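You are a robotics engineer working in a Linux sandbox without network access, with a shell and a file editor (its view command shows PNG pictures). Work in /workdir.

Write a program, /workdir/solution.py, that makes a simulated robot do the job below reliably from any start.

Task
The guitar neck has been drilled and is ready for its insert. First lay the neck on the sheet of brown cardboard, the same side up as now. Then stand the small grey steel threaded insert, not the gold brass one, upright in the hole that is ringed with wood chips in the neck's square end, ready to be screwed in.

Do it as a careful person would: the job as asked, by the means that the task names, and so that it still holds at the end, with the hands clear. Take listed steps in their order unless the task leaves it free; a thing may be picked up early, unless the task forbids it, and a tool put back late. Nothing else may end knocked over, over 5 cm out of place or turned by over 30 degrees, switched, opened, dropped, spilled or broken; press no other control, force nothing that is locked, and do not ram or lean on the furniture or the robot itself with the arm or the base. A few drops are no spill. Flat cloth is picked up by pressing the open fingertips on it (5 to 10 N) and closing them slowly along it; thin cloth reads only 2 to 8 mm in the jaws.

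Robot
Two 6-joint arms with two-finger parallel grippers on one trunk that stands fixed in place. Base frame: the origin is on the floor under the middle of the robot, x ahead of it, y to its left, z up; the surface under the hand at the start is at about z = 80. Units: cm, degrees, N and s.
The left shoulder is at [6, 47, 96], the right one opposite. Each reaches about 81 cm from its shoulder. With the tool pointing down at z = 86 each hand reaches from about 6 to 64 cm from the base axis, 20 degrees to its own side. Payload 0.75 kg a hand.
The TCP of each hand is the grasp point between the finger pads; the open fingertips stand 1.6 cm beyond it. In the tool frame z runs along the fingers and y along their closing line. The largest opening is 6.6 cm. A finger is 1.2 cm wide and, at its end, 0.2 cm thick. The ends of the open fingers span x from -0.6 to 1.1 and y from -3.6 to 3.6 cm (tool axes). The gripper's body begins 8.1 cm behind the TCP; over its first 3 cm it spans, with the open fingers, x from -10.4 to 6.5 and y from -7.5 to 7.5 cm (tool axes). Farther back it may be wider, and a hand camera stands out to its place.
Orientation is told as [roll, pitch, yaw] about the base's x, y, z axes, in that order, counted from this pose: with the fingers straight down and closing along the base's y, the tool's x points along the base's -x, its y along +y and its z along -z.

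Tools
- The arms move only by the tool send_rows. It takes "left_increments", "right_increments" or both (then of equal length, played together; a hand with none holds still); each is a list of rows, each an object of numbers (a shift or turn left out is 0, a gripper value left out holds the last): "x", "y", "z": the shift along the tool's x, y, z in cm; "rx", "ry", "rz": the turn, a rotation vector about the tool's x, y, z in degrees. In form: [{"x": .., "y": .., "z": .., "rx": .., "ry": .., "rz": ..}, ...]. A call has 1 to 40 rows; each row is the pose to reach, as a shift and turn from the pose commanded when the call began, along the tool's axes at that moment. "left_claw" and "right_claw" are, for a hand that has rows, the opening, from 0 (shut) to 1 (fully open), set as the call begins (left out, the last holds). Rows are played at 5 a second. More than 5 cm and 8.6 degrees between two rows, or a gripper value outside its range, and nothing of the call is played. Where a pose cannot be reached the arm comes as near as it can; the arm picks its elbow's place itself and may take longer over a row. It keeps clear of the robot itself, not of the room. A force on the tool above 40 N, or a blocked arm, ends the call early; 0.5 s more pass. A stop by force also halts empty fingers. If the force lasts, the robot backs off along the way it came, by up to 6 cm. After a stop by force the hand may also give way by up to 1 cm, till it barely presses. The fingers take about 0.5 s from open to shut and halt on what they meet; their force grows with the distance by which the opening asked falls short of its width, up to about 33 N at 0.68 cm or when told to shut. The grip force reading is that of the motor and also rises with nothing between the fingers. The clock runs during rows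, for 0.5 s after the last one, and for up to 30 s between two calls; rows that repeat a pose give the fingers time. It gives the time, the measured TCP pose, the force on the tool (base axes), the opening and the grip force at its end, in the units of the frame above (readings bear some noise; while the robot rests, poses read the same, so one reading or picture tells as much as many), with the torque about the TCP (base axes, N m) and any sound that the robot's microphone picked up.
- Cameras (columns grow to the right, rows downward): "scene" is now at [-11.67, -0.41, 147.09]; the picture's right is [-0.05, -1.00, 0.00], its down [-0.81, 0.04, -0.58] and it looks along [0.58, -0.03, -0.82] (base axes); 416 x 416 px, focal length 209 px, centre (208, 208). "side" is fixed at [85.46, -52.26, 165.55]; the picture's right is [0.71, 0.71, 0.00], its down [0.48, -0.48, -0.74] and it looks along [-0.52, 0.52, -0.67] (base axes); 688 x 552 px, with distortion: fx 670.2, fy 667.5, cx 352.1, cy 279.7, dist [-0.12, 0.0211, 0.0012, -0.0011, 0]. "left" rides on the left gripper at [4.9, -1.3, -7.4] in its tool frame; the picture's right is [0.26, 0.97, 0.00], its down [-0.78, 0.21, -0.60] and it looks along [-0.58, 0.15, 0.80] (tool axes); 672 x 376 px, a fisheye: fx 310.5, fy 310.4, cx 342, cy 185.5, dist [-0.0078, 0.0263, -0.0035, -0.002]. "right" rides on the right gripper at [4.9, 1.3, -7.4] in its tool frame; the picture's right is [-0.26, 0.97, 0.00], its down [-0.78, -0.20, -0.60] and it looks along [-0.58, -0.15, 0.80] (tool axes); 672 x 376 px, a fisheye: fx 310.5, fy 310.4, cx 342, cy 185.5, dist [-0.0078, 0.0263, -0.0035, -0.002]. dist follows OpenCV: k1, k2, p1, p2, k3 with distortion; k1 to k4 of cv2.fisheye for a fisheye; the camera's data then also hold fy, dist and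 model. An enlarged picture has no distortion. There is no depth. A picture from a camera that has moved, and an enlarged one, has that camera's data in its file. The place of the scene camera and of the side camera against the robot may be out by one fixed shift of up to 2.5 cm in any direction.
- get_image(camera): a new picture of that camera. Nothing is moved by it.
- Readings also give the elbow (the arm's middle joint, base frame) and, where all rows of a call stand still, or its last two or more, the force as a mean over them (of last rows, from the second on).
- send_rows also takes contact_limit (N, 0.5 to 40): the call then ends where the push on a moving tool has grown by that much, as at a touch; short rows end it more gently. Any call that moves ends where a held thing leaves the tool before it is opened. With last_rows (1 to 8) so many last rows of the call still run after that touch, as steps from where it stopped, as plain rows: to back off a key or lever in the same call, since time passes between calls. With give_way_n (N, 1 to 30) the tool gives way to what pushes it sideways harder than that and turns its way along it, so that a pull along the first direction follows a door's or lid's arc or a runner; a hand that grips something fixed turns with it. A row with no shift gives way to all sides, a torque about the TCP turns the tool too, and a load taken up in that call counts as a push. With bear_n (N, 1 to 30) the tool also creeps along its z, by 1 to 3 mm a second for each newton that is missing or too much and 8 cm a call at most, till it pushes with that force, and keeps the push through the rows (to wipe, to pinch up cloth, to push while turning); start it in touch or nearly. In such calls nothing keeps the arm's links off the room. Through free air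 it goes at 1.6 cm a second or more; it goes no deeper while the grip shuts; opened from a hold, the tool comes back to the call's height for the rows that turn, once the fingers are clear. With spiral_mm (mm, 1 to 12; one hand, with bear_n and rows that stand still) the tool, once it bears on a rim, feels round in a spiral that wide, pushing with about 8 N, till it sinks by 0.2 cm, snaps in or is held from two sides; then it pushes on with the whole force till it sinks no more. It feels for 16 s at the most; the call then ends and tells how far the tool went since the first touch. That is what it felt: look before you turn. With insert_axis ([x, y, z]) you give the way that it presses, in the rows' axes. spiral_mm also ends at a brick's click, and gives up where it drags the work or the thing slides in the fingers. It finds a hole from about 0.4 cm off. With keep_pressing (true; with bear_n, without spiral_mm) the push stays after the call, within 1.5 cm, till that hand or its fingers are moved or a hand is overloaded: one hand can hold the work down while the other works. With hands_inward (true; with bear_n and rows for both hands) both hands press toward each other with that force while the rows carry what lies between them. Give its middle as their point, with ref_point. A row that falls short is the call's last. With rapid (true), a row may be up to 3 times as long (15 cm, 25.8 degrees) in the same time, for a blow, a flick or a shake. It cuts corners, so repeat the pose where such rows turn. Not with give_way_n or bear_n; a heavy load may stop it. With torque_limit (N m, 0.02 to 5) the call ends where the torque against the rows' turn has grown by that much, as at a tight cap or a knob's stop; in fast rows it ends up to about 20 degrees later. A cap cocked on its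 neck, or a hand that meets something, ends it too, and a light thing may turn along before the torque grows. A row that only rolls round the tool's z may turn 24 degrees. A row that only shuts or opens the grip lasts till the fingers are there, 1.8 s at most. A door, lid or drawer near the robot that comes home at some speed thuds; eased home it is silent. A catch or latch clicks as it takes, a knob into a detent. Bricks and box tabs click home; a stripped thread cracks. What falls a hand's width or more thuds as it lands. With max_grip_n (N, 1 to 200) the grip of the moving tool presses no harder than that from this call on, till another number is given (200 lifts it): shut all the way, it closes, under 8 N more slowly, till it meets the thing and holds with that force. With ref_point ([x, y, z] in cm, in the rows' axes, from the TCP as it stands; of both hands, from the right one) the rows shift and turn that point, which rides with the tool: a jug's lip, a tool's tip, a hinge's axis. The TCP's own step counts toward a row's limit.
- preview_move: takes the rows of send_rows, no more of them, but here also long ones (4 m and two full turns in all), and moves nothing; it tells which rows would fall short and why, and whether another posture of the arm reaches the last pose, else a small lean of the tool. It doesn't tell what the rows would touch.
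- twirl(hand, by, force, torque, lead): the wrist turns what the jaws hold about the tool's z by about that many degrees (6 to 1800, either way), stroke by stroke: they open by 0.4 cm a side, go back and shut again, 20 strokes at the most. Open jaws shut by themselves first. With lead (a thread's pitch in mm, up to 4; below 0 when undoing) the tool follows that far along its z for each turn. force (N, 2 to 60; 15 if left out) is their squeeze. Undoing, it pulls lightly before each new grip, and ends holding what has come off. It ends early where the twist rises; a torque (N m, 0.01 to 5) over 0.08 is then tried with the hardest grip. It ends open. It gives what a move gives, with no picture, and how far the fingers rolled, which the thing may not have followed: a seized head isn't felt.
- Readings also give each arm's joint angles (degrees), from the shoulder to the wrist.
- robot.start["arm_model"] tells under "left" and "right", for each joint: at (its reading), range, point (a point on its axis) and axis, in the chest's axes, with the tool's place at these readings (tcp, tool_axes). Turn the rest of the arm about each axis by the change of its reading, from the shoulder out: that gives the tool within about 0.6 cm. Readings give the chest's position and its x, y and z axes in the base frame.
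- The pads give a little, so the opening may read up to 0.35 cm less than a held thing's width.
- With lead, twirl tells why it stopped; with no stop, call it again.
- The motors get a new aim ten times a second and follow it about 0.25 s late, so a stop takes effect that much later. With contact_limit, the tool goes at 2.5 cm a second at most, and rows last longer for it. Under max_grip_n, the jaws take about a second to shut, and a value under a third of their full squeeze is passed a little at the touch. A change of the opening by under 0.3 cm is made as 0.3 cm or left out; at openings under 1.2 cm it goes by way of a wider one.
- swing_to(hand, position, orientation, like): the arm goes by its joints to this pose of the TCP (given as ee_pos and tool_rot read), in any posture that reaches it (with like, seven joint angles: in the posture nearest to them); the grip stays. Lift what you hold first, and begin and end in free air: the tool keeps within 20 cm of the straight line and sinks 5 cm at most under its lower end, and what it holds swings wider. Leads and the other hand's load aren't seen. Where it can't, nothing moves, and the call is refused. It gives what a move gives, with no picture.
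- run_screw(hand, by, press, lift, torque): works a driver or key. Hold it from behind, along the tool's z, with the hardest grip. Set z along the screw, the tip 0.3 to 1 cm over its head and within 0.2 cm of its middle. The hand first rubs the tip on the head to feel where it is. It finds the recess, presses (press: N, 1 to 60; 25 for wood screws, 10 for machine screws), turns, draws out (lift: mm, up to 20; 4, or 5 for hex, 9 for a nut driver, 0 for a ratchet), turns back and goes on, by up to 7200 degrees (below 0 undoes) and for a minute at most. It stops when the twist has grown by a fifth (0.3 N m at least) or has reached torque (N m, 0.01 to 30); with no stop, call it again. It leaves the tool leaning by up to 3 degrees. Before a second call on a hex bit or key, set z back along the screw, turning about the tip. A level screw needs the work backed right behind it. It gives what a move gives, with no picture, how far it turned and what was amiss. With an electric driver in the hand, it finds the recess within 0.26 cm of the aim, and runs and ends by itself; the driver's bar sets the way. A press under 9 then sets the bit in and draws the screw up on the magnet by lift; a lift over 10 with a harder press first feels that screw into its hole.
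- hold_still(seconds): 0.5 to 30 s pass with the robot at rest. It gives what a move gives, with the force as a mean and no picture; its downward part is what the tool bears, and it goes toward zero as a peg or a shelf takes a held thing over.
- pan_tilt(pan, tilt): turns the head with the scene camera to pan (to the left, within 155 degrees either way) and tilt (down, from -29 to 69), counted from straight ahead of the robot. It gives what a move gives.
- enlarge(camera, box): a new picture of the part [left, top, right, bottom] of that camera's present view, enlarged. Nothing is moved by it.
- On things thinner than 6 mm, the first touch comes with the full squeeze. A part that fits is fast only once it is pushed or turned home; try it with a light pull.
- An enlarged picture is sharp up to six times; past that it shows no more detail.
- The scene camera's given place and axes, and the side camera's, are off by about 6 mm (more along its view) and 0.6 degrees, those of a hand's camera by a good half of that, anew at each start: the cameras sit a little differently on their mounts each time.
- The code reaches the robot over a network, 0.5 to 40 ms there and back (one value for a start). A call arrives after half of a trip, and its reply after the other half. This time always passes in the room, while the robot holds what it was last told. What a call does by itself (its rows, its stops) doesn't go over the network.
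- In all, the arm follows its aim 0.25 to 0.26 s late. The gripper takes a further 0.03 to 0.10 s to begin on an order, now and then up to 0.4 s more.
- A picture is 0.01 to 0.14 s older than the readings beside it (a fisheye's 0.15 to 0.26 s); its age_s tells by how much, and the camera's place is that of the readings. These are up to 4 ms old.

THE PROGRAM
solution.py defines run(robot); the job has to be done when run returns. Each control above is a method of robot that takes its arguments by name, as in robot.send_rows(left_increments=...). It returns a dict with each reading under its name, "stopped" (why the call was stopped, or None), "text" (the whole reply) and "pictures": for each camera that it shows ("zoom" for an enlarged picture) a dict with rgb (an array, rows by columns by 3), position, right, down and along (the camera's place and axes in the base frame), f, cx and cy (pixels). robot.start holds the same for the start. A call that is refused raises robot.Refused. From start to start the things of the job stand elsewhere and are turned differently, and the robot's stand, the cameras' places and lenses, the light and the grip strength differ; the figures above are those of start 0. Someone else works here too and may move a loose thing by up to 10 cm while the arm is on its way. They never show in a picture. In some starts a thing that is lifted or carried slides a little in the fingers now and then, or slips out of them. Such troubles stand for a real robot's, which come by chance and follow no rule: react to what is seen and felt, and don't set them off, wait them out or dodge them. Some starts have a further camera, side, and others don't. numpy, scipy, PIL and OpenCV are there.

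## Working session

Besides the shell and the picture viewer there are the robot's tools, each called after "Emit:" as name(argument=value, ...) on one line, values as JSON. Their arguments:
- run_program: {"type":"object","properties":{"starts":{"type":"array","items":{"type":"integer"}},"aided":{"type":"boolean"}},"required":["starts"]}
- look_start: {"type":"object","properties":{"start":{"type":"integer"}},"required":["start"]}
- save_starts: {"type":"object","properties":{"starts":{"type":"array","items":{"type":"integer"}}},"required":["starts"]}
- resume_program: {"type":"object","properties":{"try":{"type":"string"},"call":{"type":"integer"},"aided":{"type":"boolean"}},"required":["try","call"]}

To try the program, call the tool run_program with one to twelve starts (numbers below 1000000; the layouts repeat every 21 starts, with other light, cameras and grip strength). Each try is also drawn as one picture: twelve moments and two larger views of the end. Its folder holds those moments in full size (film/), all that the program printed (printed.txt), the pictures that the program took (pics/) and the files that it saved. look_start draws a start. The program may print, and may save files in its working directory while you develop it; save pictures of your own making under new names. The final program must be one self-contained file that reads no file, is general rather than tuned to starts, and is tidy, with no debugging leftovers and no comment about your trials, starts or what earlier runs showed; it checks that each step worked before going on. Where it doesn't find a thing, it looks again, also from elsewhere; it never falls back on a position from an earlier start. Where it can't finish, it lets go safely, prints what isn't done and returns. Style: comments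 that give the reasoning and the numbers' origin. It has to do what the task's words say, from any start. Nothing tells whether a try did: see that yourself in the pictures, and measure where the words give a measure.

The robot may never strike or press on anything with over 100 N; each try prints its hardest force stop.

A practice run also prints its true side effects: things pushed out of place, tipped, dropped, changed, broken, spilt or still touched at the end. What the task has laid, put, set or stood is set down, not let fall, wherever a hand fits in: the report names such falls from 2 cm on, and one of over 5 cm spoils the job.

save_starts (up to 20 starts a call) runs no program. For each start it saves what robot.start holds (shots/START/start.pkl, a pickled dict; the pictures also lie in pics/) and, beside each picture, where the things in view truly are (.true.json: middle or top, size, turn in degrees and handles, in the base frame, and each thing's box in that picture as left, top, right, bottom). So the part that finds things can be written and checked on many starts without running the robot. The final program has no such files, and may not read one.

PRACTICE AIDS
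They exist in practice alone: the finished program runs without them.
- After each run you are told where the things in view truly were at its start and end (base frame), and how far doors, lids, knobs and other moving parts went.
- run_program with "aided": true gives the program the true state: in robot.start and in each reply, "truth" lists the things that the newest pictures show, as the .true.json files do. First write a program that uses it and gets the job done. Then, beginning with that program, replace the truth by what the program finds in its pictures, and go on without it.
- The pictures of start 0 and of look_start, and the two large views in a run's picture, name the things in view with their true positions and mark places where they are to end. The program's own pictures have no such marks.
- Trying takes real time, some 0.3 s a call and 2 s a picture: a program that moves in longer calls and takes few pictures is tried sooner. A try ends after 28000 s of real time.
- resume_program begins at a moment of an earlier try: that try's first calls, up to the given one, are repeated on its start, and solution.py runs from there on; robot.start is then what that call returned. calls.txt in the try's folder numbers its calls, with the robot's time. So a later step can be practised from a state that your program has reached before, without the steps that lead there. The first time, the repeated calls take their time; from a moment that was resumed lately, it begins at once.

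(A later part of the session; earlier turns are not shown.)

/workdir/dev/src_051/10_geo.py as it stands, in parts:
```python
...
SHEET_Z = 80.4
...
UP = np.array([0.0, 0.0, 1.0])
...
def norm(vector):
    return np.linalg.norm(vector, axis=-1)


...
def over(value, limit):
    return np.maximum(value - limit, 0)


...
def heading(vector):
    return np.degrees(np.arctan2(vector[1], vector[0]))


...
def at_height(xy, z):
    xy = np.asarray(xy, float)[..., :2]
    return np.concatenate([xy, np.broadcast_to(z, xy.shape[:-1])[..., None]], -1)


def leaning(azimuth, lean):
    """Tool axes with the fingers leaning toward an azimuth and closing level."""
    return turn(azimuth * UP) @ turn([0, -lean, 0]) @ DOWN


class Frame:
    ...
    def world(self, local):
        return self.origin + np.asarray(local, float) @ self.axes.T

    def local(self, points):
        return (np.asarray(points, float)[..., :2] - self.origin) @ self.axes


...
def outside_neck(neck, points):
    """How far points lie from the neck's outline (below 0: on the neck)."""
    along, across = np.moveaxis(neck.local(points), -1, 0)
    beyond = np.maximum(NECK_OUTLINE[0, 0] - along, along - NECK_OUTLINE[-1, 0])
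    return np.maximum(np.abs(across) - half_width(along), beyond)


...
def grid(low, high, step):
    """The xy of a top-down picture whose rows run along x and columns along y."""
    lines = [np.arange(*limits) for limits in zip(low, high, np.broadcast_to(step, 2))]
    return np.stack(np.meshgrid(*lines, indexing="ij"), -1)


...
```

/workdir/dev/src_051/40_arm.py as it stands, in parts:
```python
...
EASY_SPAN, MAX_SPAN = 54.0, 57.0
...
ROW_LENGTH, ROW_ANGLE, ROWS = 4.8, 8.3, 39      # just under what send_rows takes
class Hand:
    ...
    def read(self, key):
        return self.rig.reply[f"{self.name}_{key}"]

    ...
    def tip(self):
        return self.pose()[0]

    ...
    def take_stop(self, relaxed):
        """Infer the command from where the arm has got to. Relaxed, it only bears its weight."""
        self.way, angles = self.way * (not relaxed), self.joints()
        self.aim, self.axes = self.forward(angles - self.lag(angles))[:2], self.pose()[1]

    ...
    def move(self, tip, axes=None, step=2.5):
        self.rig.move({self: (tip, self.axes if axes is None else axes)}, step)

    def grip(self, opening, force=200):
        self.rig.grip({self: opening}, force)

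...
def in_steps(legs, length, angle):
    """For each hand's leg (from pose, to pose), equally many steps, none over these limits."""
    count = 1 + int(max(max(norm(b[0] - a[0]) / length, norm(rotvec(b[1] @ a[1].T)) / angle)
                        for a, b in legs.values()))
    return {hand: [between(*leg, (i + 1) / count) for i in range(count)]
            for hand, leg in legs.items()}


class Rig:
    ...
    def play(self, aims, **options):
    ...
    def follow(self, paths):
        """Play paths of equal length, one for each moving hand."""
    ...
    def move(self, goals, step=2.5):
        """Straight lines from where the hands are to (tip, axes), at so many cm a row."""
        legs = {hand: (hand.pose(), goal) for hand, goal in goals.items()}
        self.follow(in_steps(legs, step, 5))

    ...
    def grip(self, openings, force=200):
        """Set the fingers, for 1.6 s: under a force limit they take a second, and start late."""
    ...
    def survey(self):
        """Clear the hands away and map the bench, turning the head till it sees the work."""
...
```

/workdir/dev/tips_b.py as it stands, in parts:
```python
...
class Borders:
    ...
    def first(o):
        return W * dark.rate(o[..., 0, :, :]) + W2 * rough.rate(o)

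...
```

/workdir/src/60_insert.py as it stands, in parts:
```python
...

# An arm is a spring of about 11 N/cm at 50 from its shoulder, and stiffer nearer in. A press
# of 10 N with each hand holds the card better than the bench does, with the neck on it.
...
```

```bash
cd /workdir; cat src/40_arm.py
```

```text
# ---------------------------------------------------------------- the arms

# The fingers, in tool axes, from the gripper's data and from the hand cameras' view of them.
TIP = np.array([0.4, 0.0, 1.7])         # the middle of the fingertips' end
TIP_OUTLINE = np.array([[-0.32, 0, 0.7], [-0.1, 0, 1.7], [0.92, 0, 1.7], [0.95, 0.11, 1.7],
                        [1.29, 0.81, 0]])       # one fingertip, with y counted from its pad
FULL_OPENING = 6.6
# From the arm model: the wrist lies 20 behind the TCP, and at most 60.6 from the shoulder.
WRIST_TO_TCP, FULL_SPAN = 20.0, 60.6
# The straighter the arm, the more force its joints' friction reads as: near the 40 N stop at 58.
EASY_SPAN, MAX_SPAN = 54.0, 57.0
MIN_BEND = 13                           # for the wrist: twice what the readings may be off by
JOINTS = [0, 1, 3, 4, 5, 6]             # of the seven readings; the third never turns
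ROW_LENGTH, ROW_ANGLE, ROWS = 4.8, 8.3, 39      # just under what send_rows takes


class Hand:
    """One arm, moved in the map's frame by the place of its fingertips and the tool's axes."""

    def __init__(self, rig, name, side):
        self.rig, self.name, self.side = rig, name, side
        start = rig.robot.start
        model, chest = start["arm_model"][name], np.array(start["chest position"])
        self.zero = np.array(model["at"])[JOINTS]
        self.pivots = np.array(model["point"])[JOINTS] + chest
        self.spindles = unit(np.array(model["axis"])[JOINTS])
        self.home = np.array(model["tcp"]) + chest, nearest_rotation(np.array(model["tool_axes"]).T)
        self.shoulder = self.pivots[1]
        self.first = self.reading()
        self.aim = self.first                       # the pose that the robot was last told
        self.axes = self.first[1]                   # the tool's axes that were last wanted
        self.shut = False                           # whether the fingers may be holding something
        self.way = np.ones(6)                       # the way each joint last turned
        self.twist, self.offset = np.eye(3), np.zeros(3)    # from the readings to the map
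        self.mount = None                           # how far the camera sits from where it reads

    # -- readings

    def read(self, key):
        return self.rig.reply[f"{self.name}_{key}"]

    def reading(self):
        rotation = Rotation.from_euler("xyz", self.read("tool_rot"), degrees=True)
        return np.array(self.read("ee_pos")), rotation.as_matrix() @ DOWN

    def pose(self):
        tcp, axes = self.reading()
        axes = self.twist @ axes
        return tcp + self.offset + axes @ TIP, axes

    def tip(self):
        return self.pose()[0]

    def as_read(self, tip, axes):
        return tip - axes @ TIP - self.offset, self.twist.T @ axes

    def joints(self):
        return self.inverse(*self.reading(), np.array(self.read("joint angles"))[JOINTS])

    # -- kinematics

    def forward(self, angles):
        """The TCP, the tool's axes and the Jacobian at these joint angles."""
        rotation, shift, spindles, pivots = np.eye(3), np.zeros(3), [], []
        for spindle, pivot, angle in zip(self.spindles, self.pivots, angles - self.zero):
            spindles.append(rotation @ spindle)
            pivots.append(rotation @ pivot + shift)
            own = turn(spindle * angle)
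            shift, rotation = shift + rotation @ (pivot - own @ pivot), rotation @ own
        tcp = rotation @ self.home[0] + shift
        jacobian = np.hstack([np.radians(np.cross(spindles, tcp - pivots)), spindles]).T
        return tcp, rotation @ self.home[1], jacobian

    def inverse(self, tcp, axes, angles):
        """The joint angles for a pose, by damped Newton steps from these."""
        for _ in range(60):
            now, now_axes, jacobian = self.forward(angles)
            miss = np.r_[tcp - now, rotvec(axes @ now_axes.T)]
            if np.abs(miss).max() < 1e-3:
                break
            step = np.linalg.solve(jacobian.T @ jacobian + 1e-5 * np.eye(6), jacobian.T @ miss)
            angles = angles + step * min(1, 15 / np.abs(step).max())
        return angles

    def wrist(self, tip, axes):
        return tip - axes @ (TIP + [0, 0, WRIST_TO_TCP]) - self.offset

    def span(self, tip, axes):
        return norm(self.wrist(tip, axes) - self.shoulder)

    def bend(self, tip, axes):
        """How far the fingers point below the forearm's line, plus half of how far beside it.

        In line with it two joints coincide and moves fall short; above it the wrist flips over.
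        Upper arm and forearm are equally long, so the elbow stands over the middle of the span.
        """
        line = self.wrist(tip, axes) - self.shoulder
        slope = np.arcsin(unit(line)[2]) - np.arccos(min(norm(line) / FULL_SPAN, 1))
        level = unit(at_height(line, 0.0))
        below, beside = np.sin(slope) * level - np.cos(slope) * UP, np.cross(UP, level)
        return np.degrees(axes[:, 2] @ below + 0.5 * abs(axes[:, 2] @ beside))

    def lag(self, angles):
        """How far each joint rests from its command: a fit of readings against commands.

        Friction holds a joint back whichever way it went, and the arm's weight adds to
        that where shoulder and elbow have been lifting.
        """
        tcp, axes, _ = self.forward(angles)
        lever = norm((tcp - WRIST_TO_TCP * axes[:, 2] - self.shoulder)[:2])
        rising = np.array([-0.17, 0.018 * lever - 0.65, -0.02, -0.14, -0.18, -0.1])
        falling = np.array([0.13, 0.049 * lever + 0.26, 0.87, 0.12, 0.29, 0.12])
        return (rising + falling + self.way * (rising - falling)) / 2

    def aims_for(self, path):
        """The poses to command so that the soft arm follows a path of (tip, axes)."""
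        angles = self.joints()
        stuck, aims = angles, []
        for tip, axes in path:
            angles = self.inverse(*self.as_read(tip, axes), angles)
            # Smaller turns than these aren't worth reversing a joint through its friction.
            turning = np.abs(angles - stuck) > [0.03, 0.08, 0.12, 0.08, 0.08, 0.1]
            self.way = np.where(turning, np.sign(angles - stuck), self.way)
            stuck = np.where(turning, angles, stuck)
            aims.append(self.forward(angles - self.lag(angles))[:2])
        return aims

    def take_stop(self, relaxed):
        """Infer the command from where the arm has got to. Relaxed, it only bears its weight."""
        self.way, angles = self.way * (not relaxed), self.joints()
        self.aim, self.axes = self.forward(angles - self.lag(angles))[:2], self.pose()[1]

    # -- moves

    def move(self, tip, axes=None, step=2.5):
        self.rig.move({self: (tip, self.axes if axes is None else axes)}, step)

    def grip(self, opening, force=200):
        self.rig.grip({self: opening}, force)

    def rise(self, height):
        """Straight up, and toward the shoulder as far as a stretched arm needs."""
        tip, axes = self.pose()
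        if tip[2] < height - 0.5:
            tip = at_height(tip, height)
            excess = over(self.span(tip, axes), MAX_SPAN - 0.5)
            self.move(tip - excess * unit(at_height(tip - self.shoulder, 0.0)), axes, step=1.5)

    def park(self):
        """Up and to the side, out of the head camera's view of the work, and never with a load."""
        if self.shut:
            self.rig.release({self: FULL_OPENING})
        self.rise(BENCH_Z + 14)                     # a swing may sink by 5
        place = np.array([27.0, 48.0 * self.side, 110.0])
        if norm(self.aim[0] - place) > 0.01:
            before = self.joints()
            reply = self.rig.call("swing_to", hand=self.name, position=place.tolist(),
                                  orientation=[0, 0, 0])
            self.aim, self.axes, self.way = (place, DOWN), DOWN, np.sign(self.joints() - before)
            self.rig.check(reply, [self])

    # -- the hand's camera

    def look(self):
        self.rig.call("hold_still", seconds=0.5)    # a fisheye picture is up to 0.26 s old
        return self.rig.picture(self.name)

    def on_map(self, view):
        """A view from the hand's present pose, with all that is known of its errors taken out."""
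        tcp, axes = self.reading()
        return view.moved(tcp, axes @ self.mount, np.eye(3)).moved(tcp, self.offset, self.twist)

    def close_look(self, point, radius):
        """An enlarged picture round a point; the first picture tells how the camera rides."""
        (tcp, axes), (first_tcp, first_axes) = self.reading(), self.first
        whole = View(self.rig.robot.start["pictures"][self.name])
        whole = self.on_map(whole.moved(first_tcp, tcp - first_tcp, axes @ first_axes.T))
        return self.on_map(View(self.rig.enlarge(self.name, whole, point, radius)))

    def true_up(self, seen, known, twist):
        """Correct the hand's pose by a landmark, which was seen at one place but is at another."""
        tcp = self.reading()[0] + self.offset
        self.twist = twist @ self.twist
        self.offset = self.offset + known - tcp - twist @ (seen - tcp)

    def find_mount(self, picture):
        """Shift the camera in the tool's frame till it sees both fingertips where they are."""
        view, (tcp, axes) = View(picture), self.reading()
        edges = Edges(view, slopes(brightness(view.rgb), 1.0) / 0.8)
        outline = divided(TIP_OUTLINE + [0, self.read("opening") / 2, 0], 8)
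        fingers = np.array([outline[::-1], outline * [1, -1, 1]])

        def rate(shifts):
            return edges.rate(tcp + (fingers - shifts[..., None, None, :]) @ axes.T).min(-1)

        # A mount is off by some 0.3 cm; 1 cm covers it.
        across = grid((-1, -1), (1, 1), 0.04).reshape(-1, 2)
        layers = (at_height(across, z) for z in np.arange(-1.2, 1.21, 0.1))
        shift = max((layer[np.argmax(rate(layer))] for layer in layers), key=rate)
        shift, rating = climb(rate, shift, np.array([0.02, 0.02, 0.05]))
        log(self.name, 'seat', shift, round(float(rating), 2))
        if rating < 0.42:                           # under half of a sharp outline
            raise Trouble(f"the {self.name} camera does not show its fingertips clearly")
        self.mount = shift

    def locate(self, survey, picture=None, wide=False):
        """Match a picture to the map and correct the hand's pose by it. Returns the view."""
        view = self.on_map(View(picture or self.look()))
        tcp = self.reading()[0] + self.offset
        # At first the hand may be 6 degrees out and the map 3 cm; later only what posture adds.
        tilts, margin = ((-5, -2.5, 0, 2.5, 5), 5.5) if wide else ((-2, 0, 2), 2.0)
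        true, score = match_to_map(survey, view, tcp, tilts, margin)
        twist = true.axes @ view.axes.T
        shift = true.pos - tcp - twist @ (view.pos - tcp)
        log(self.name, 'locate', round(float(score), 2), rotvec(twist), shift)
        if score < 0.3 or norm(shift) > margin + 1 or norm(rotvec(twist)) > 2.5 * max(tilts) + 1:
            raise Trouble(f"the {self.name} hand's picture does not match the map")
        self.twist, self.offset = twist @ self.twist, self.offset + shift
        return true


def between(a, b, part):
    """The pose that lies this part of the way from pose a to pose b."""
    return a[0] + part * (b[0] - a[0]), turn(part * rotvec(b[1] @ a[1].T)) @ a[1]


def in_steps(legs, length, angle):
    """For each hand's leg (from pose, to pose), equally many steps, none over these limits."""
    count = 1 + int(max(max(norm(b[0] - a[0]) / length, norm(rotvec(b[1] @ a[1].T)) / angle)
                        for a, b in legs.values()))
    return {hand: [between(*leg, (i + 1) / count) for i in range(count)]
            for hand, leg in legs.items()}


class Rig:
    """The robot: its latest readings, its two hands and its head camera."""

    def __init__(self, robot):
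        self.robot, self.reply = robot, robot.start
        self.hands = Hand(self, "left", 1), Hand(self, "right", -1)
        self.gazes = [(0, 50), (12, 48), (-12, 52)]     # the head's pan and tilt, tried in turn
        self.head_drop = None                           # how much lower the head is than it reads

    def call(self, control, **arguments):
        try:
            reply = getattr(self.robot, control)(**arguments)
        except self.robot.Refused as refusal:
            raise Trouble(f"{control} was refused: {refusal}") from None
        if "left_ee_pos" in reply:
            self.reply = reply
        return reply

    def picture(self, camera):
        return self.call("get_image", camera=camera)["pictures"][camera]

    def enlarge(self, camera, view, point, radius):
        """A close picture of what lies within a radius of a point."""
        size = np.array(view.rgb.shape[1::-1])
        half = min(int(radius * view.pixels_per_cm(point)), size.min() // 2 - 1)
        middle = np.clip(np.round(view.project(point)), half, size - half)
        box = [int(edge) for edge in np.r_[middle - half, middle + half]]
        return self.call("enlarge", camera=camera, box=box)["pictures"]["zoom"]

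    # -- moves, for one hand or for both together

    def play(self, aims, **options):
        for hand, line in aims.items():
            tcp, axes = hand.aim
            rows = [np.r_[(p - tcp) @ axes, rotvec(axes.T @ a)].tolist() for p, a in line]
            options[f"{hand.name}_increments"] = [dict(zip(("x", "y", "z", "rx", "ry", "rz"), row))
                                                  for row in rows]
        reply = self.call("send_rows", **options)
        for hand, line in aims.items():
            hand.aim = line[-1]
        self.check(reply, aims)

    def check(self, reply, hands):
        """A row that falls short ends a call just as a stop does, but only the text tells so.

        A little short will do, since every step goes on from where the hand is read to be.
        """
        stop = reply["stopped"]
        if stop or "out of reach" in reply["text"]:
            log('STOP', stop, [(h.name, h.tip(), h.read('opening'), h.read('joint angles')) for h in hands], [k + str(v) for k, v in reply.items() if 'reach' in k])
            wanted = {hand: hand.aim for hand in hands}
            for hand in hands:
                hand.take_stop(relaxed=bool(stop))
            near = all(norm(hand.aim[0] - tcp) < 1.5 and norm(rotvec(hand.aim[1] @ axes.T)) < 3
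                       for hand, (tcp, axes) in wanted.items())
            if stop or not near:
                raise Trouble(f"a move was cut short: {stop or 'a pose was out of reach'}")

    def follow(self, paths):
        """Play paths of equal length, one for each moving hand."""
        corners = {hand: [hand.aim, *hand.aims_for(path)] for hand, path in paths.items()}
        aims = {hand: [] for hand in paths}
        for legs in zip(*map(itertools.pairwise, corners.values())):
            for hand, steps in in_steps(dict(zip(paths, legs)), ROW_LENGTH, ROW_ANGLE).items():
                aims[hand] += steps
        for hand, path in paths.items():
            hand.axes = path[-1][1]
        while any(aims.values()):
            # The last row is played twice, so that the arm has settled when it is read.
            self.play({hand: line[:ROWS] + line[:ROWS][-1:] for hand, line in aims.items()})
            aims = {hand: line[ROWS:] for hand, line in aims.items()}
        for hand, path in paths.items():
            log('  ', hand.name, 'at', hand.tip(), 'miss', hand.tip() - path[-1][0], rotvec(hand.pose()[1] @ hand.axes.T), 'F', hand.read('wrist_force'), hand.read('opening'))

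    def move(self, goals, step=2.5):
        """Straight lines from where the hands are to (tip, axes), at so many cm a row."""
        legs = {hand: (hand.pose(), goal) for hand, goal in goals.items()}
        self.follow(in_steps(legs, step, 5))

    def relax(self, hands):
        """Stop pressing, so that the hands neither sag nor drag when they let go."""
        for hand in hands:
            hand.way = np.zeros(6)
        self.follow({hand: [hand.pose()] for hand in hands})

    def grip(self, openings, force=200):
        """Set the fingers, for 1.6 s: under a force limit they take a second, and start late."""
        claws = {f"{hand.name}_claw": opening / FULL_OPENING for hand, opening in openings.items()}
        for hand, opening in openings.items():
            hand.shut |= opening == 0
        self.play({hand: [hand.aim] * 8 for hand in openings}, max_grip_n=force, **claws)
        for hand, opening in openings.items():
            hand.shut = opening == 0
        log('grip', [(hand.name, hand.read('opening'), hand.read('grasp_force'), hand.tip()) for hand in openings])

    def release(self, openings):
        """Open for certain: a stop would leave the fingers halfway."""
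        with contextlib.suppress(Trouble):
            self.relax(openings)
        insist(lambda: self.grip(openings))

    # -- the head

    def survey(self):
        """Clear the hands away and map the bench, turning the head till it sees the work."""
        for hand in self.hands:
            hand.park()
        for _ in self.gazes[1:]:
            with contextlib.suppress(Trouble):
                return self.map_bench(*self.gazes[0])
            self.look_elsewhere()
        return self.map_bench(*self.gazes[0])

    def look_elsewhere(self):
        self.gazes.append(self.gazes.pop(0))

    def head_view(self, picture):
        return View(picture).moved(0, -(self.head_drop or 0) * UP, np.eye(3))

    def map_bench(self, pan, tilt):
        self.call("pan_tilt", pan=pan, tilt=tilt)
        self.call("hold_still", seconds=0.5)
        whole = self.head_view(self.picture("scene"))
        # Tiles 40 cm across have all the detail that the camera gives; turned, it sees one more.
        tiles = [(31, y) for y in (-58, -29, 0, 29, 58)] + [(61, y) for y in (-33, 2, 37)]
        tiles += [(26, 72 * np.sign(pan))] if pan else []
        survey = Survey([self.head_view(self.enlarge("scene", whole, at_height(tile, BENCH_Z), 20))
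                         for tile in tiles])
        scale = survey.find_neck(BENCH_Z)
        if self.head_drop is None:
            # The neck's known length tells how high the camera really is.
            self.head_drop = (survey.eye[2] - BENCH_Z - NECK_HEIGHT) * (1 - 1 / scale)
            survey.lower_camera(self.head_drop)
        survey.find_sheet()
        survey.find_neck(surface_z(survey.sheet, survey.neck.world([NECK_MIDDLE, 0])))
        survey.steel, survey.brass = (next(iter(feet), None) for feet in survey.find_inserts())
        log('survey neck', survey.neck.origin, survey.neck.yaw, 'sheet', survey.sheet.origin, survey.sheet.yaw, 'steel', survey.steel, survey.brass, scale)
        return survey


def calibrate(hand, survey):
    """Over the near corner of the sheet: a light ground for the fingertips, edges for the map."""
    hand.grip(FULL_OPENING)
    for outward, inside, height in ((20, 2, 14), (15, 4, 17), (18, -1, 11)):
        across = SHEET_SIZE[1] / 2 - inside
        spots = survey.sheet.world([[outward * hand.side, way * across] for way in (-1, 1)])
        spot = at_height(spots[np.argmin(spots[:, 0])], SHEET_Z + height)
        try:
            hand.move(spot, leaning(heading(spot - hand.shoulder), 0), step=4)
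            picture = hand.look()
            hand.find_mount(picture)
            hand.locate(survey, picture, wide=True)
            return
        except Trouble:
            log('TROUBLE calibrating', hand.name)
            hand.mount = None
    raise Trouble(f"the {hand.name} hand can't find itself on the map")
```

```bash
cd /workdir; sed -n 1,75p src/10_geo.py; grep -n "SHEET_SIZE" src/*.py | head -20
```

```text
"""Lay the guitar neck on the cardboard, then stand the steel insert in its hole.

The head camera maps the bench from above. Each hand matches its own pictures to that
map, which takes out what the motor readings and the camera mounts are off by. Both hands
carry the neck; one hand then takes the insert and steers it into the hole by sight.
Every step ends with a new look at the bench, which decides what is done next.

Units are cm, degrees and N, in the base frame unless a comment says otherwise.
"""
import contextlib
import copy
import itertools

import cv2
import numpy as np
from scipy.optimize import least_squares, minimize
from scipy.spatial.transform import Rotation

# The bench's height is given with the task. The sizes of the work are measured on pictures
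# of it; where it lies is always found anew.
BENCH_Z = 80.0
SHEET_Z = 80.4
SHEET_SIZE = np.array([78.0, 34.6])     # the width is taken at the ends of its bowed edge
NECK_HEIGHT = 2.7
NECK_TOP = SHEET_Z + NECK_HEIGHT        # once it lies on the sheet
FINGERBOARD = 0.6                       # the height of the dark stripe at the foot of its sides
# Along the neck, distances count from the hole toward the head: (distance, half width).
NECK_OUTLINE = np.array([[-5.6, 2.8], [7, 2.65], [41.3, 2.2], [43, 2.3], [45.3, 3.7],
                         [57, 2.9], [58.5, 1.0]])
NECK_MIDDLE = NECK_OUTLINE[[0, -1], 0].mean()
NECK_RIM = np.vstack([NECK_OUTLINE, NECK_OUTLINE * [1, -1]])
TUNERS = np.array([[d, side * w] for d, w in ((46.55, 2.15), (50.55, 1.97), (54.55, 1.8))
                   for side in (-1, 1)])
INSERT_RADIUS, INSERT_HEIGHT = 0.6, 1.3
FACE_RADIUS = 0.455                     # the insert's flat top
SOCKET_FLATS = 0.6                      # the hexagon in it, across its flats
HOLE_RADIUS = 0.527

UP = np.array([0.0, 0.0, 1.0])
DOWN = np.diag([-1.0, 1.0, -1.0])       # the tool's axes at orientation [0, 0, 0]


class Trouble(Exception):
    """A step did not work. The caller looks again and has another go."""


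def insist(action):
    """For what must not be left half done by a stop, such as putting a load down."""
    for _ in range(2):
        with contextlib.suppress(Trouble):
            return action()
    return action()


# ---------------------------------------------------------------- geometry

def turn(vector):
    return Rotation.from_rotvec(vector, degrees=True).as_matrix()


def rotvec(matrix):
    return Rotation.from_matrix(matrix).as_rotvec(degrees=True)


def nearest_rotation(matrix):
    u, _, vt = np.linalg.svd(matrix)
    return u @ vt


def norm(vector):
    return np.linalg.norm(vector, axis=-1)


def unit(vector):
    vector = np.asarray(vector, float)
src/10_geo.py:23:SHEET_SIZE = np.array([78.0, 34.6])     # the width is taken at the ends of its bowed edge
src/10_geo.py:127:    return (SHEET_SIZE / 2 - np.abs(sheet.local(points))).min(-1)
src/20_map.py:116:        half_x, half_y = np.round(SHEET_SIZE[::-1] / 2 / step).astype(int)
src/40_arm.py:381:        across = SHEET_SIZE[1] / 2 - inside
```

View /workdir/runs/054_start270/film.png

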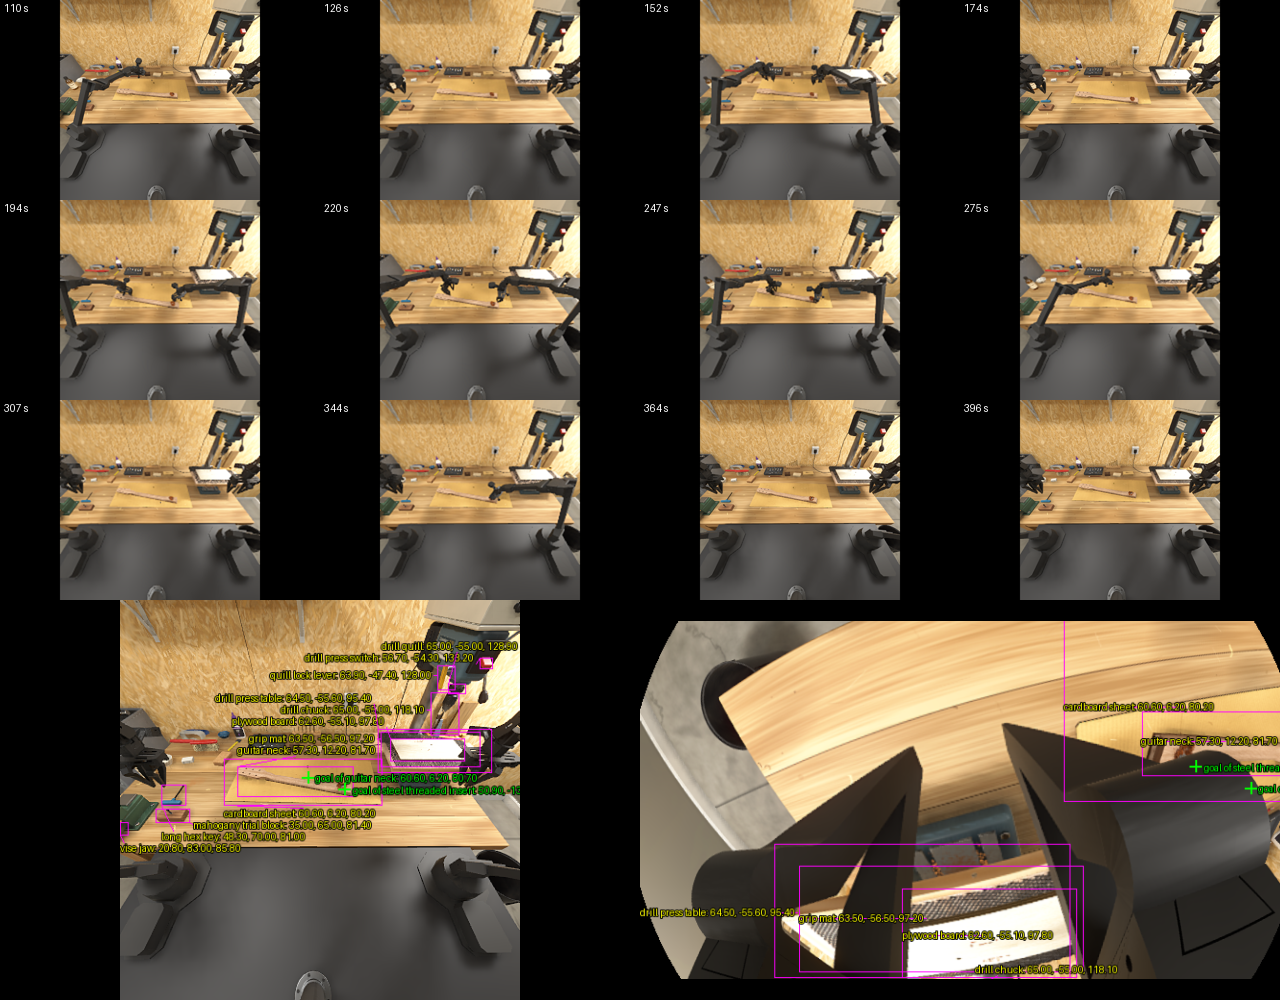

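```bash
cd /workdir; python3 - <<'E'
import re
p='src/60_insert.py'
s=open(p).read()
i=s.index('# An arm is a spring of about 11 N/cm')
s=s[:i]+'''PRESS_FORCE = 10                        # the pads then hold the card better than the bench does


def pressing_spot(hand, survey, shift):
    """A free spot on the hand's side of the sheet, from which a slip would meet little."""
    # The ends are left out: the drill press's table overhangs the right one.
    spots = survey.sheet.world(grid((-24, -15), (25, 16), 1).reshape(-1, 2))
    spots = spots[outside_neck(survey.neck, spots) > 4]
    for insert in (survey.steel, survey.brass):
        if insert is not None:
            spots = spots[norm(spots + shift / 2 - insert[:2]) > 9]
    room = outside_neck(survey.neck, spots + shift)
    lever = np.maximum(*(norm(spots + part * shift - hand.shoulder[:2]) for part in (0, 1)))
    cost = np.maximum(0, 3 - room) + 2 * np.maximum(0, lever - 60) + 0.05 * lever
    return spots[np.argmin(cost - 0.3 * hand.side * spots[:, 1])]


def slide_sheet(rig, survey, place):
    """Slide the sheet to a place, with all that is on it, under the fingertips of both hands."""
    sheet = survey.sheet
    spots = {hand: pressing_spot(hand, survey, place.origin - sheet.origin) for hand in rig.hands}

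    def poses(frame, height):
        return {hand: (at_height(frame.world(sheet.local(spot)), SHEET_Z + height),
                       leaning(heading(spot - hand.shoulder[:2]), 18))
                for hand, spot in spots.items()}

    start, end = poses(sheet, 0), poses(place, 0)
    rig.grip(dict.fromkeys(rig.hands, 1.5))
    rig.move(poses(sheet, 10), step=4)
    rig.move(start, step=0.8)
    paths = in_steps({hand: (start[hand], end[hand]) for hand in rig.hands}, 0.5, 5)
    # The first 2 s are for the push to build up.
    rig.follow({hand: [start[hand]] * 10 + paths[hand] for hand in rig.hands}, bear_n=PRESS_FORCE)
    for hand in rig.hands:
        hand.take_stop(relaxed=True)
    rig.move({hand: (hand.tip() + 3 * UP, hand.axes) for hand in rig.hands}, step=0.5)
'''
open(p,'w').write(s)
p='src/40_arm.py'
s=open(p).read()
s=s.replace('''    def follow(self, paths):''','''    def follow(self, paths, **options):''')
s=s.replace('''            self.play({hand: line[:ROWS] + line[:ROWS][-1:] for hand, line in aims.items()})
''','''            rows = {hand: line[:ROWS] + line[:ROWS][-1:] for hand, line in aims.items()}
            self.play(rows, **options)
''')
open(p,'w').write(s)
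E
./mk.sh dev/m4.py; sed -n 75,135p src/10_geo.py
```

```text
    vector = np.asarray(vector, float)
    return vector / norm(vector)[..., None]


def over(value, limit):
    return np.maximum(value - limit, 0)


def cheapest(choices):
    return min(choices, key=lambda choice: choice[0])


def heading(vector):
    return np.degrees(np.arctan2(vector[1], vector[0]))


def tilt_of(axis):
    return np.degrees(np.arccos(np.clip(axis[2], -1, 1)))


def tipping(axis):
    """The shortest turn that takes the vertical to this axis."""
    pivot = np.cross(UP, axis)
    return turn(pivot * tilt_of(axis) / (norm(pivot) + 1e-9))


def at_height(xy, z):
    xy = np.asarray(xy, float)[..., :2]
    return np.concatenate([xy, np.broadcast_to(z, xy.shape[:-1])[..., None]], -1)


def leaning(azimuth, lean):
    """Tool axes with the fingers leaning toward an azimuth and closing level."""
    return turn(azimuth * UP) @ turn([0, -lean, 0]) @ DOWN


class Frame:
    """Where a flat-lying thing is: an origin and the heading of its long axis."""

    def __init__(self, origin, yaw):
        self.origin, self.yaw = np.array(origin[:2], float), float(yaw)
        self.axes = turn(yaw * UP)[:2, :2]

    def world(self, local):
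        return self.origin + np.asarray(local, float) @ self.axes.T

    def local(self, points):
        return (np.asarray(points, float)[..., :2] - self.origin) @ self.axes


def inside_sheet(sheet, points):
    """How far points lie inside the sheet's edge (below 0: outside)."""
    return (SHEET_SIZE / 2 - np.abs(sheet.local(points))).min(-1)


def half_width(along):
    return np.interp(along, *NECK_OUTLINE.T)


def outside_neck(neck, points):
    """How far points lie from the neck's outline (below 0: on the neck)."""
```

Emit:
resume_program(try="051_start270", call=65)

```text
start 270: the program ran to its end; ended at 344 s after 163 calls; force stops 0; side effects: none; picture: runs/055_start270/film.png
truly, at the start (base frame, cm): guitar neck middle [32.8, 24.7, 81.3], turned 83.0 degrees; cardboard sheet middle [61.4, 6.2, 80.2], turned -91.0 degrees; steel threaded insert middle [70.6, 15.0, 81.0], turned -91.0 degrees; neck heel hole top [29.7, -1.5, 80.9], turned 83.0 degrees; black neck bolt middle [35.0, 65.0, 83.6], turned -90.0 degrees; brass threaded insert middle [70.4, 5.0, 81.0], turned -91.0 degrees; mahogany trial block middle [35.0, 65.0, 81.4], turned -90.0 degrees
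truly, at the end (base frame, cm): guitar neck middle [52.0, 11.8, 81.7], turned 80.0 degrees; cardboard sheet middle [61.1, 6.3, 80.2], turned -92.0 degrees; steel threaded insert middle [47.4, -14.2, 83.7], turned -126.0 degrees; neck heel hole top [47.4, -14.1, 81.3], turned 80.0 degrees; black neck bolt middle [35.0, 65.0, 83.6], turned -90.0 degrees; mahogany trial block middle [35.0, 65.0, 81.4], turned -90.0 degrees; plywood board middle [62.6, -55.1, 97.8], turned -90.0 degrees; drill press switch middle [56.7, -54.3, 133.2], turned to -25.0 degrees (shut -25.0, open 25.0); grip mat middle [63.5, -56.5, 97.2], its own corners [[50.2, -36.0, 97.2], [50.2, -76.1, 97.2], [71.0, -77.3, 97.2], [80.0, -36.0, 97.2]], 100% lying open; drill chuck middle [65.0, -55.0, 118.1], turned to 0.0 degrees (shut 0.0, open 360.0); long hex key middle [48.3, 70.0, 81.0], turned -90.0 degrees; drill press table middle [64.5, -55.6, 95.4], slid to 0.0 (shut 0.0, open 4.0); quill lock lever middle [63.9, -47.4, 128.0], turned to 70.0 degrees (shut 0.0, open 70.0); drill quill middle [65.0, -55.0, 128.9], slid to 0.0 (shut 0.0, open 6.0); vise jaw middle [20.8, 83.0, 85.8], slid to 8.0 (shut 0.0, open 9.0)
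truly, parts that move: drill press switch turns from -25 (shut) to 25 (open) degrees: -25 at the start, -25 to -25 on the way, -25 at the end; drill chuck turns from 0 (shut) to 360 (open) degrees: 0 at the start, 0 to 0 on the way, 0 at the end; drill press table slides from 0 (shut) to 40 (open) mm: 0 at the start, 0 to 0 on the way, 0 at the end; quill lock lever turns from 0 (shut) to 70 (open) degrees: 70 at the start, 70 to 70 on the way, 70 at the end; vise jaw slides from 0 (shut) to 90 (open) mm: 80 at the start, 80 to 80 on the way, 80 at the end; drill quill slides from 0 (shut) to 60 (open) mm: 0 at the start, 0 to 0 on the way, 0 at the end; left bench drawer slides from 0 (shut) to 340 (open) mm: 0 at the start, 0 to 0 on the way, 0 at the end; right bench drawer slides from 0 (shut) to 340 (open) mm: 0 at the start, 0 to 0 on the way, 0 at the end
```

```bash
cd /workdir; L=runs/055_start270/log.txt; grep -nE "^survey|STOP|TROUBLE|direct|staged|RESULT" $L | cut -c1-200; sed -n 12,40p $L | cut -c1-200; tail -16 $L | cut -c1-200
```

```text
2:survey neck [ 49.61 -12.46] 83.7911943887924 sheet [60.7   8.83] 89.0 steel [75.24 10.05 80.4 ] [70.02  7.46 80.4 ] 1.0186165910797218
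11:direct 379.93618415872555 30.000000000000004
12:staged 77.44592320332352 left 56.0 [40.7  -3.17 80.  ]
24:survey neck [ 43.16 -12.23] 81.6724140378309 sheet [55.65  8.96] 89.5 steel [70.02 10.3  80.4 ] [64.9   7.63 80.4 ] 1.0011548772992458
25:direct 290.1619861079821 30.000000000000004
26:staged 15.244832449360912 left 55.99999999999999 [35.65 -3.04 80.  ]
38:survey neck [ 37.38 -12.65] 82.13107428343862 sheet [49.8  8.6] 90.0 steel [64.09 10.04 80.4 ] [58.95  7.37 80.4 ] 1.0012888422866173
39:direct 195.690224897084 29.999999999999993
40:staged 4.677132102748432 left 45.99999999999999 [49.3 -1.9 80.4]
66:survey neck [ 37.4  -12.66] 82.14396550440253 sheet [50.   8.6] 90.0 steel [49.69 -2.02 80.4 ] [58.97  7.36 80.4 ] 1.00131598501716
67:direct 0.13111722050523733 20.00000000000001
110:RESULT [ 0.02  0.03 -0.07] 0.966837164593392
113:survey neck [ 37.41 -12.67] 82.16767777752973 sheet [49.8  8.6] 90.0 steel [ 37.47 -12.51  83.1 ] [58.97  7.35 80.4 ] 1.0035068586116769
125:survey neck [ 47.51 -11.97] 80.32827269672478 sheet [60.36  8.96] 88.5 steel [ 47.53 -11.79  83.1 ] [69.68  7.38 80.4 ] 1.001193411158797
staged 77.44592320332352 left 56.0 [40.7  -3.17 80.  ]
grip [('left', 1.5, 0.1, array([46.05, 30.84, 94.29])), ('right', 1.51, 0.1, array([44.99, -8.15, 94.5 ]))]
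   left at [46.13 33.03 90.51] miss [ 0.01 -0.06  0.11] [-0.02  0.08 -0.08] F [14.3, -6.1, -0.2] 1.5
   right at [ 56.27 -15.13  90.33] miss [-0.02 -0.03 -0.07] [-0.06  0.04 -0.06] F [4.6, 4.7, 6.4] 1.51
   left at [46.22 33.08 80.52] miss [ 0.09 -0.01  0.12] [-0.06 -0.33 -0.25] F [2.2, -1.2, 10.4] 1.5
   right at [ 56.34 -15.17  80.5 ] miss [ 0.05 -0.07  0.1 ] [ 0.   -0.07  0.23] F [5.1, 3.3, 6.4] 1.51
   left at [41.62 32.4  80.52] miss [ 3.49 -0.69  0.12] [-2.33 -5.26  0.45] F [20.3, -1.2, 20.9] 1.5
   right at [ 52.63 -14.64  80.47] miss [4.34 0.46 0.07] [ 2.79 -5.25 -1.6 ] F [23.5, 4.6, 18.5] 1.38
   left at [39.45 32.52 81.21] miss [-2.17  0.13 -2.31] [ 1.95  4.3  -0.33] F [1.9, -1.5, -9.4] 1.5
   right at [ 50.5  -14.24  80.48] miss [-2.13  0.4  -2.99] [-1.6   3.76  1.16] F [5.0, 1.9, -6.5] 1.5
   left at [37.96 32.35 91.75] miss [-1.49 -0.17 -2.25] [ 1.98  4.5  -0.5 ] F [-0.3, 0.1, -9.4] 1.5
   right at [ 48.6  -13.39  90.43] miss [-1.82  0.74 -3.57] [-2.32  4.56  1.66] F [-2.4, -1.9, -8.5] 1.51
survey neck [ 43.16 -12.23] 81.6724140378309 sheet [55.65  8.96] 89.5 steel [70.02 10.3  80.4 ] [64.9   7.63 80.4 ] 1.0011548772992458
direct 290.1619861079821 30.000000000000004
staged 15.244832449360912 left 55.99999999999999 [35.65 -3.04 80.  ]
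grip [('left', 1.5, 0.1, array([ 26.75,  50.07, 107.82])), ('right', 1.51, 0.0, array([ 26.77, -45.3 , 107.99]))]
   left at [40.81 33.11 90.37] miss [-0.06  0.02 -0.03] [-0.05  0.3   0.21] F [-10.3, 5.5, 0.0] 1.5
   right at [ 56.42 -15.05  90.33] miss [-0.02 -0.   -0.07] [-0.17  0.2   0.1 ] F [-21.4, -13.5, -2.9] 1.51
   left at [40.97 32.96 80.5 ] miss [ 0.11 -0.13  0.1 ] [-0.06 -0.23  0.08] F [2.7, -1.0, 9.0] 1.5
   right at [ 56.42 -14.98  80.42] miss [-0.02  0.07  0.02] [-0.03  0.17  0.12] F [5.1, 3.0, 6.9] 1.51
   left at [36.27 31.97 80.5 ] miss [ 3.41 -1.12  0.1 ] [-2.84 -4.94 -0.03] F [21.9, -3.4, 22.2] 1.51
   right at [ 52.99 -14.47  80.47] miss [4.55 0.58 0.07] [ 3.06 -5.66 -1.71] F [24.2, 5.2, 19.1] 1.39
   left at [34.02 32.49 81.36] miss [-2.26  0.52 -2.14] [2.55 4.15 0.01] F [0.6, 0.0, -11.5] 1.5
   right at [ 50.82 -14.16  80.47] miss [-2.17  0.31 -3.  ] [-1.91  3.88  1.41] F [-0.7, -2.4, -5.5] 1.5
   left at [32.36 32.55 91.88] miss [-1.66  0.06 -2.12] [2.27 4.37 0.13] F [-0.4, -0.9, -10.5] 1.5
   right at [ 48.85 -13.27  90.21] miss [-1.88  0.71 -3.79] [-2.67  5.07  1.51] F [-2.6, -2.2, -9.5] 1.51
survey neck [ 37.38 -12.65] 82.13107428343862 sheet [49.8  8.6] 90.0 steel [64.09 10.04 80.4 ] [58.95  7.37 80.4 ] 1.0012888422866173
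direct 195.690224897084 29.999999999999993
staged 4.677132102748432 left 45.99999999999999 [49.3 -1.9 80.4]
   right at [ 37.58 -11.52  86.33] miss [ 0.1   0.   -0.07] [-0.27 -0.13 -0.2 ] F [-1.0, -1.5, -10.6] 3.01
   right at [ 37.54 -11.54  94.02] miss [-0.04 -0.02  0.02] [ 0.08 -0.07  0.09] F [-0.8, -0.4, -9.3] 3.01
survey neck [ 37.41 -12.67] 82.16767777752973 sheet [49.8  8.6] 90.0 steel [ 37.47 -12.51  83.1 ] [58.97  7.35 80.4 ] 1.0035068586116769
grip [('left', 1.51, 0.1, array([ 26.67,  50.05, 107.99])), ('right', 1.51, 0.1, array([ 26.74, -45.25, 108.02]))]
   left at [51.77 32.7  90.27] miss [-0.03  0.1  -0.13] [-0.06  0.2   0.12] F [-15.1, 6.0, -0.1] 1.51
   right at [ 44.77 -15.47  90.41] miss [-0.03 -0.07  0.01] [-0.22  0.17  0.05] F [-12.4, -10.4, -1.4] 1.51
   left at [51.85 32.54 80.5 ] miss [ 0.05 -0.06  0.1 ] [ 0.02 -0.14 -0.12] F [4.4, -0.6, 9.4] 1.5
   right at [ 44.86 -15.31  80.43] miss [0.06 0.09 0.03] [-0.16 -0.04  0.  ] F [4.0, 2.6, 7.5] 1.51
   left at [63.97 32.53 80.48] miss [ 0.85 -0.26  0.08] [-0.48 -1.14  0.22] F [-23.8, 5.6, 12.3] 1.51
   right at [ 56.   -14.31  80.3 ] miss [ 0.72  0.77 -0.1 ] [ 0.84 -0.77  0.09] F [-22.2, -10.8, 12.1] 1.53
   left at [63.5  32.71 80.98] miss [-0.48  0.17 -2.51] [ 0.77  2.17 -0.07] F [-1.7, -0.2, -7.8] 1.51
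   right at [ 55.6  -14.8   80.75] miss [-0.4  -0.49 -2.55] [-1.23  1.75 -0.26] F [-3.5, -1.3, -9.1] 1.51
   left at [62.97 32.88 91.54] miss [-0.08  0.06 -2.46] [ 0.44  2.06 -0.16] F [0.3, -0.3, -8.1] 1.51
   right at [ 55.69 -15.11  91.46] miss [-0.08 -0.32 -2.54] [-1.28  1.66  0.11] F [-3.0, -1.4, -9.2] 1.51
survey neck [ 47.51 -11.97] 80.32827269672478 sheet [60.36  8.96] 88.5 steel [ 47.53 -11.79  83.1 ] [69.68  7.38 80.4 ] 1.001193411158797
DONE
```

```bash
cd /workdir; python3 - <<'E'
p='src/60_insert.py'
s=open(p).read()
i=s.index('PRESS_FORCE = 10')
s=s[:i]+'''PRESS_FORCE = 10                        # the pads then hold the card better than the bench does


def pressing_spot(hand, survey, shift):
    """A free spot, well out on the hand's side of the sheet, from which a slip would meet nothing."""
    # The ends are left out: the drill press's table overhangs the right one.
    spots = survey.sheet.world(grid((-24, -15), (25, 16), 1).reshape(-1, 2))
    spots = spots[outside_neck(survey.neck, spots) > 4]
    for insert in (survey.steel, survey.brass):
        if insert is not None:
            spots = spots[norm(spots + shift / 2 - insert[:2]) > 9]
    lever = np.maximum(*(norm(spots + part * shift - hand.shoulder[:2]) for part in (0, 1)))
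    cost = over(3, outside_neck(survey.neck, spots + shift)) + 2 * over(lever, MAX_SPAN + 3)
    return spots[np.argmin(cost + 0.05 * lever - 0.3 * hand.side * spots[:, 1])]


def slide_sheet(rig, survey, place):
    """Slide the sheet to a place, with all that is on it, under the fingertips of both hands."""
    sheet = survey.sheet
    spots = {hand: pressing_spot(hand, survey, place.origin - sheet.origin) for hand in rig.hands}

    def poses(frame, height):
        return {hand: (at_height(frame.world(sheet.local(spot)), SHEET_Z + height),
                       leaning(heading(spot - hand.shoulder[:2]), 18))
                for hand, spot in spots.items()}

    def paths(first, last, step):
        return in_steps({hand: (first[hand], last[hand]) for hand in rig.hands}, step, 5)

    start, end = poses(sheet, 0), poses(place, 0)
    rig.grip(dict.fromkeys(rig.hands, 1.5))
    rig.move(poses(sheet, 10), step=4)
    rig.move(start, step=0.8)
    # The first 2 s are for the push to build up.
    rig.follow({hand: [start[hand]] * 10 + path for hand, path in paths(start, end, 0.6).items()},
               bear_n=PRESS_FORCE)
    # The push has crept some 3 into the arms' command, so the way up is longer by that much.
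    rig.follow(paths(end, poses(place, 17), 1.0))
'''
open(p,'w').write(s)
p='src/10_geo.py'
s=open(p).read()
s=s.replace('''carry the neck; one hand then takes the insert and steers it into the hole by sight.
Every step''','''carry the neck; one hand then takes the insert and steers it into the hole by sight. If the
insert stands out of reach, the cardboard is drawn nearer with it and slid back at the end.
Every step''')
open(p,'w').write(s)
E
./mk.sh dev/m4.py
```

```text
(no output)
```

Emit:
resume_program(try="051_start270", call=65)

```text
start 270: the program ran to its end; ended at 334 s after 155 calls; force stops 0; side effects: none; picture: runs/056_start270/film.png
truly, at the start (base frame, cm): guitar neck middle [32.8, 24.7, 81.3], turned 83.0 degrees; cardboard sheet middle [61.4, 6.2, 80.2], turned -91.0 degrees; steel threaded insert middle [70.6, 15.0, 81.0], turned -91.0 degrees; neck heel hole top [29.7, -1.5, 80.9], turned 83.0 degrees; black neck bolt middle [35.0, 65.0, 83.6], turned -90.0 degrees; brass threaded insert middle [70.4, 5.0, 81.0], turned -91.0 degrees; mahogany trial block middle [35.0, 65.0, 81.4], turned -90.0 degrees
truly, at the end (base frame, cm): guitar neck middle [52.8, 11.9, 81.7], turned 83.0 degrees; cardboard sheet middle [61.6, 6.6, 80.2], turned -91.0 degrees; steel threaded insert middle [49.8, -14.3, 83.7], turned -98.0 degrees; neck heel hole top [49.8, -14.3, 81.3], turned 83.0 degrees; black neck bolt middle [35.0, 65.0, 83.6], turned -90.0 degrees; mahogany trial block middle [35.0, 65.0, 81.4], turned -90.0 degrees; plywood board middle [62.6, -55.1, 97.8], turned -90.0 degrees; drill press switch middle [56.7, -54.3, 133.2], turned to -25.0 degrees (shut -25.0, open 25.0); grip mat middle [63.5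, -56.5, 97.2], its own corners [[50.2, -36.0, 97.2], [50.2, -76.1, 97.2], [71.0, -77.3, 97.2], [80.0, -36.0, 97.2]], 100% lying open; drill chuck middle [65.0, -55.0, 118.1], turned to 0.0 degrees (shut 0.0, open 360.0); long hex key middle [48.3, 70.0, 81.0], turned -90.0 degrees; drill press table middle [64.5, -55.6, 95.4], slid to 0.0 (shut 0.0, open 4.0); quill lock lever middle [63.9, -47.4, 128.0], turned to 70.0 degrees (shut 0.0, open 70.0); drill quill middle [65.0, -55.0, 128.9], slid to 0.0 (shut 0.0, open 6.0); vise jaw middle [20.8, 83.0, 85.8], slid to 8.0 (shut 0.0, open 9.0)
truly, parts that move: drill press switch turns from -25 (shut) to 25 (open) degrees: -25 at the start, -25 to -25 on the way, -25 at the end; drill chuck turns from 0 (shut) to 360 (open) degrees: 0 at the start, 0 to 0 on the way, 0 at the end; drill press table slides from 0 (shut) to 40 (open) mm: 0 at the start, 0 to 0 on the way, 0 at the end; quill lock lever turns from 0 (shut) to 70 (open) degrees: 70 at the start, 70 to 70 on the way, 70 at the end; vise jaw slides from 0 (shut) to 90 (open) mm: 80 at the start, 80 to 80 on the way, 80 at the end; drill quill slides from 0 (shut) to 60 (open) mm: 0 at the start, 0 to 0 on the way, 0 at the end; left bench drawer slides from 0 (shut) to 340 (open) mm: 0 at the start, 0 to 0 on the way, 0 at the end; right bench drawer slides from 0 (shut) to 340 (open) mm: 0 at the start, 0 to 0 on the way, 0 at the end
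```

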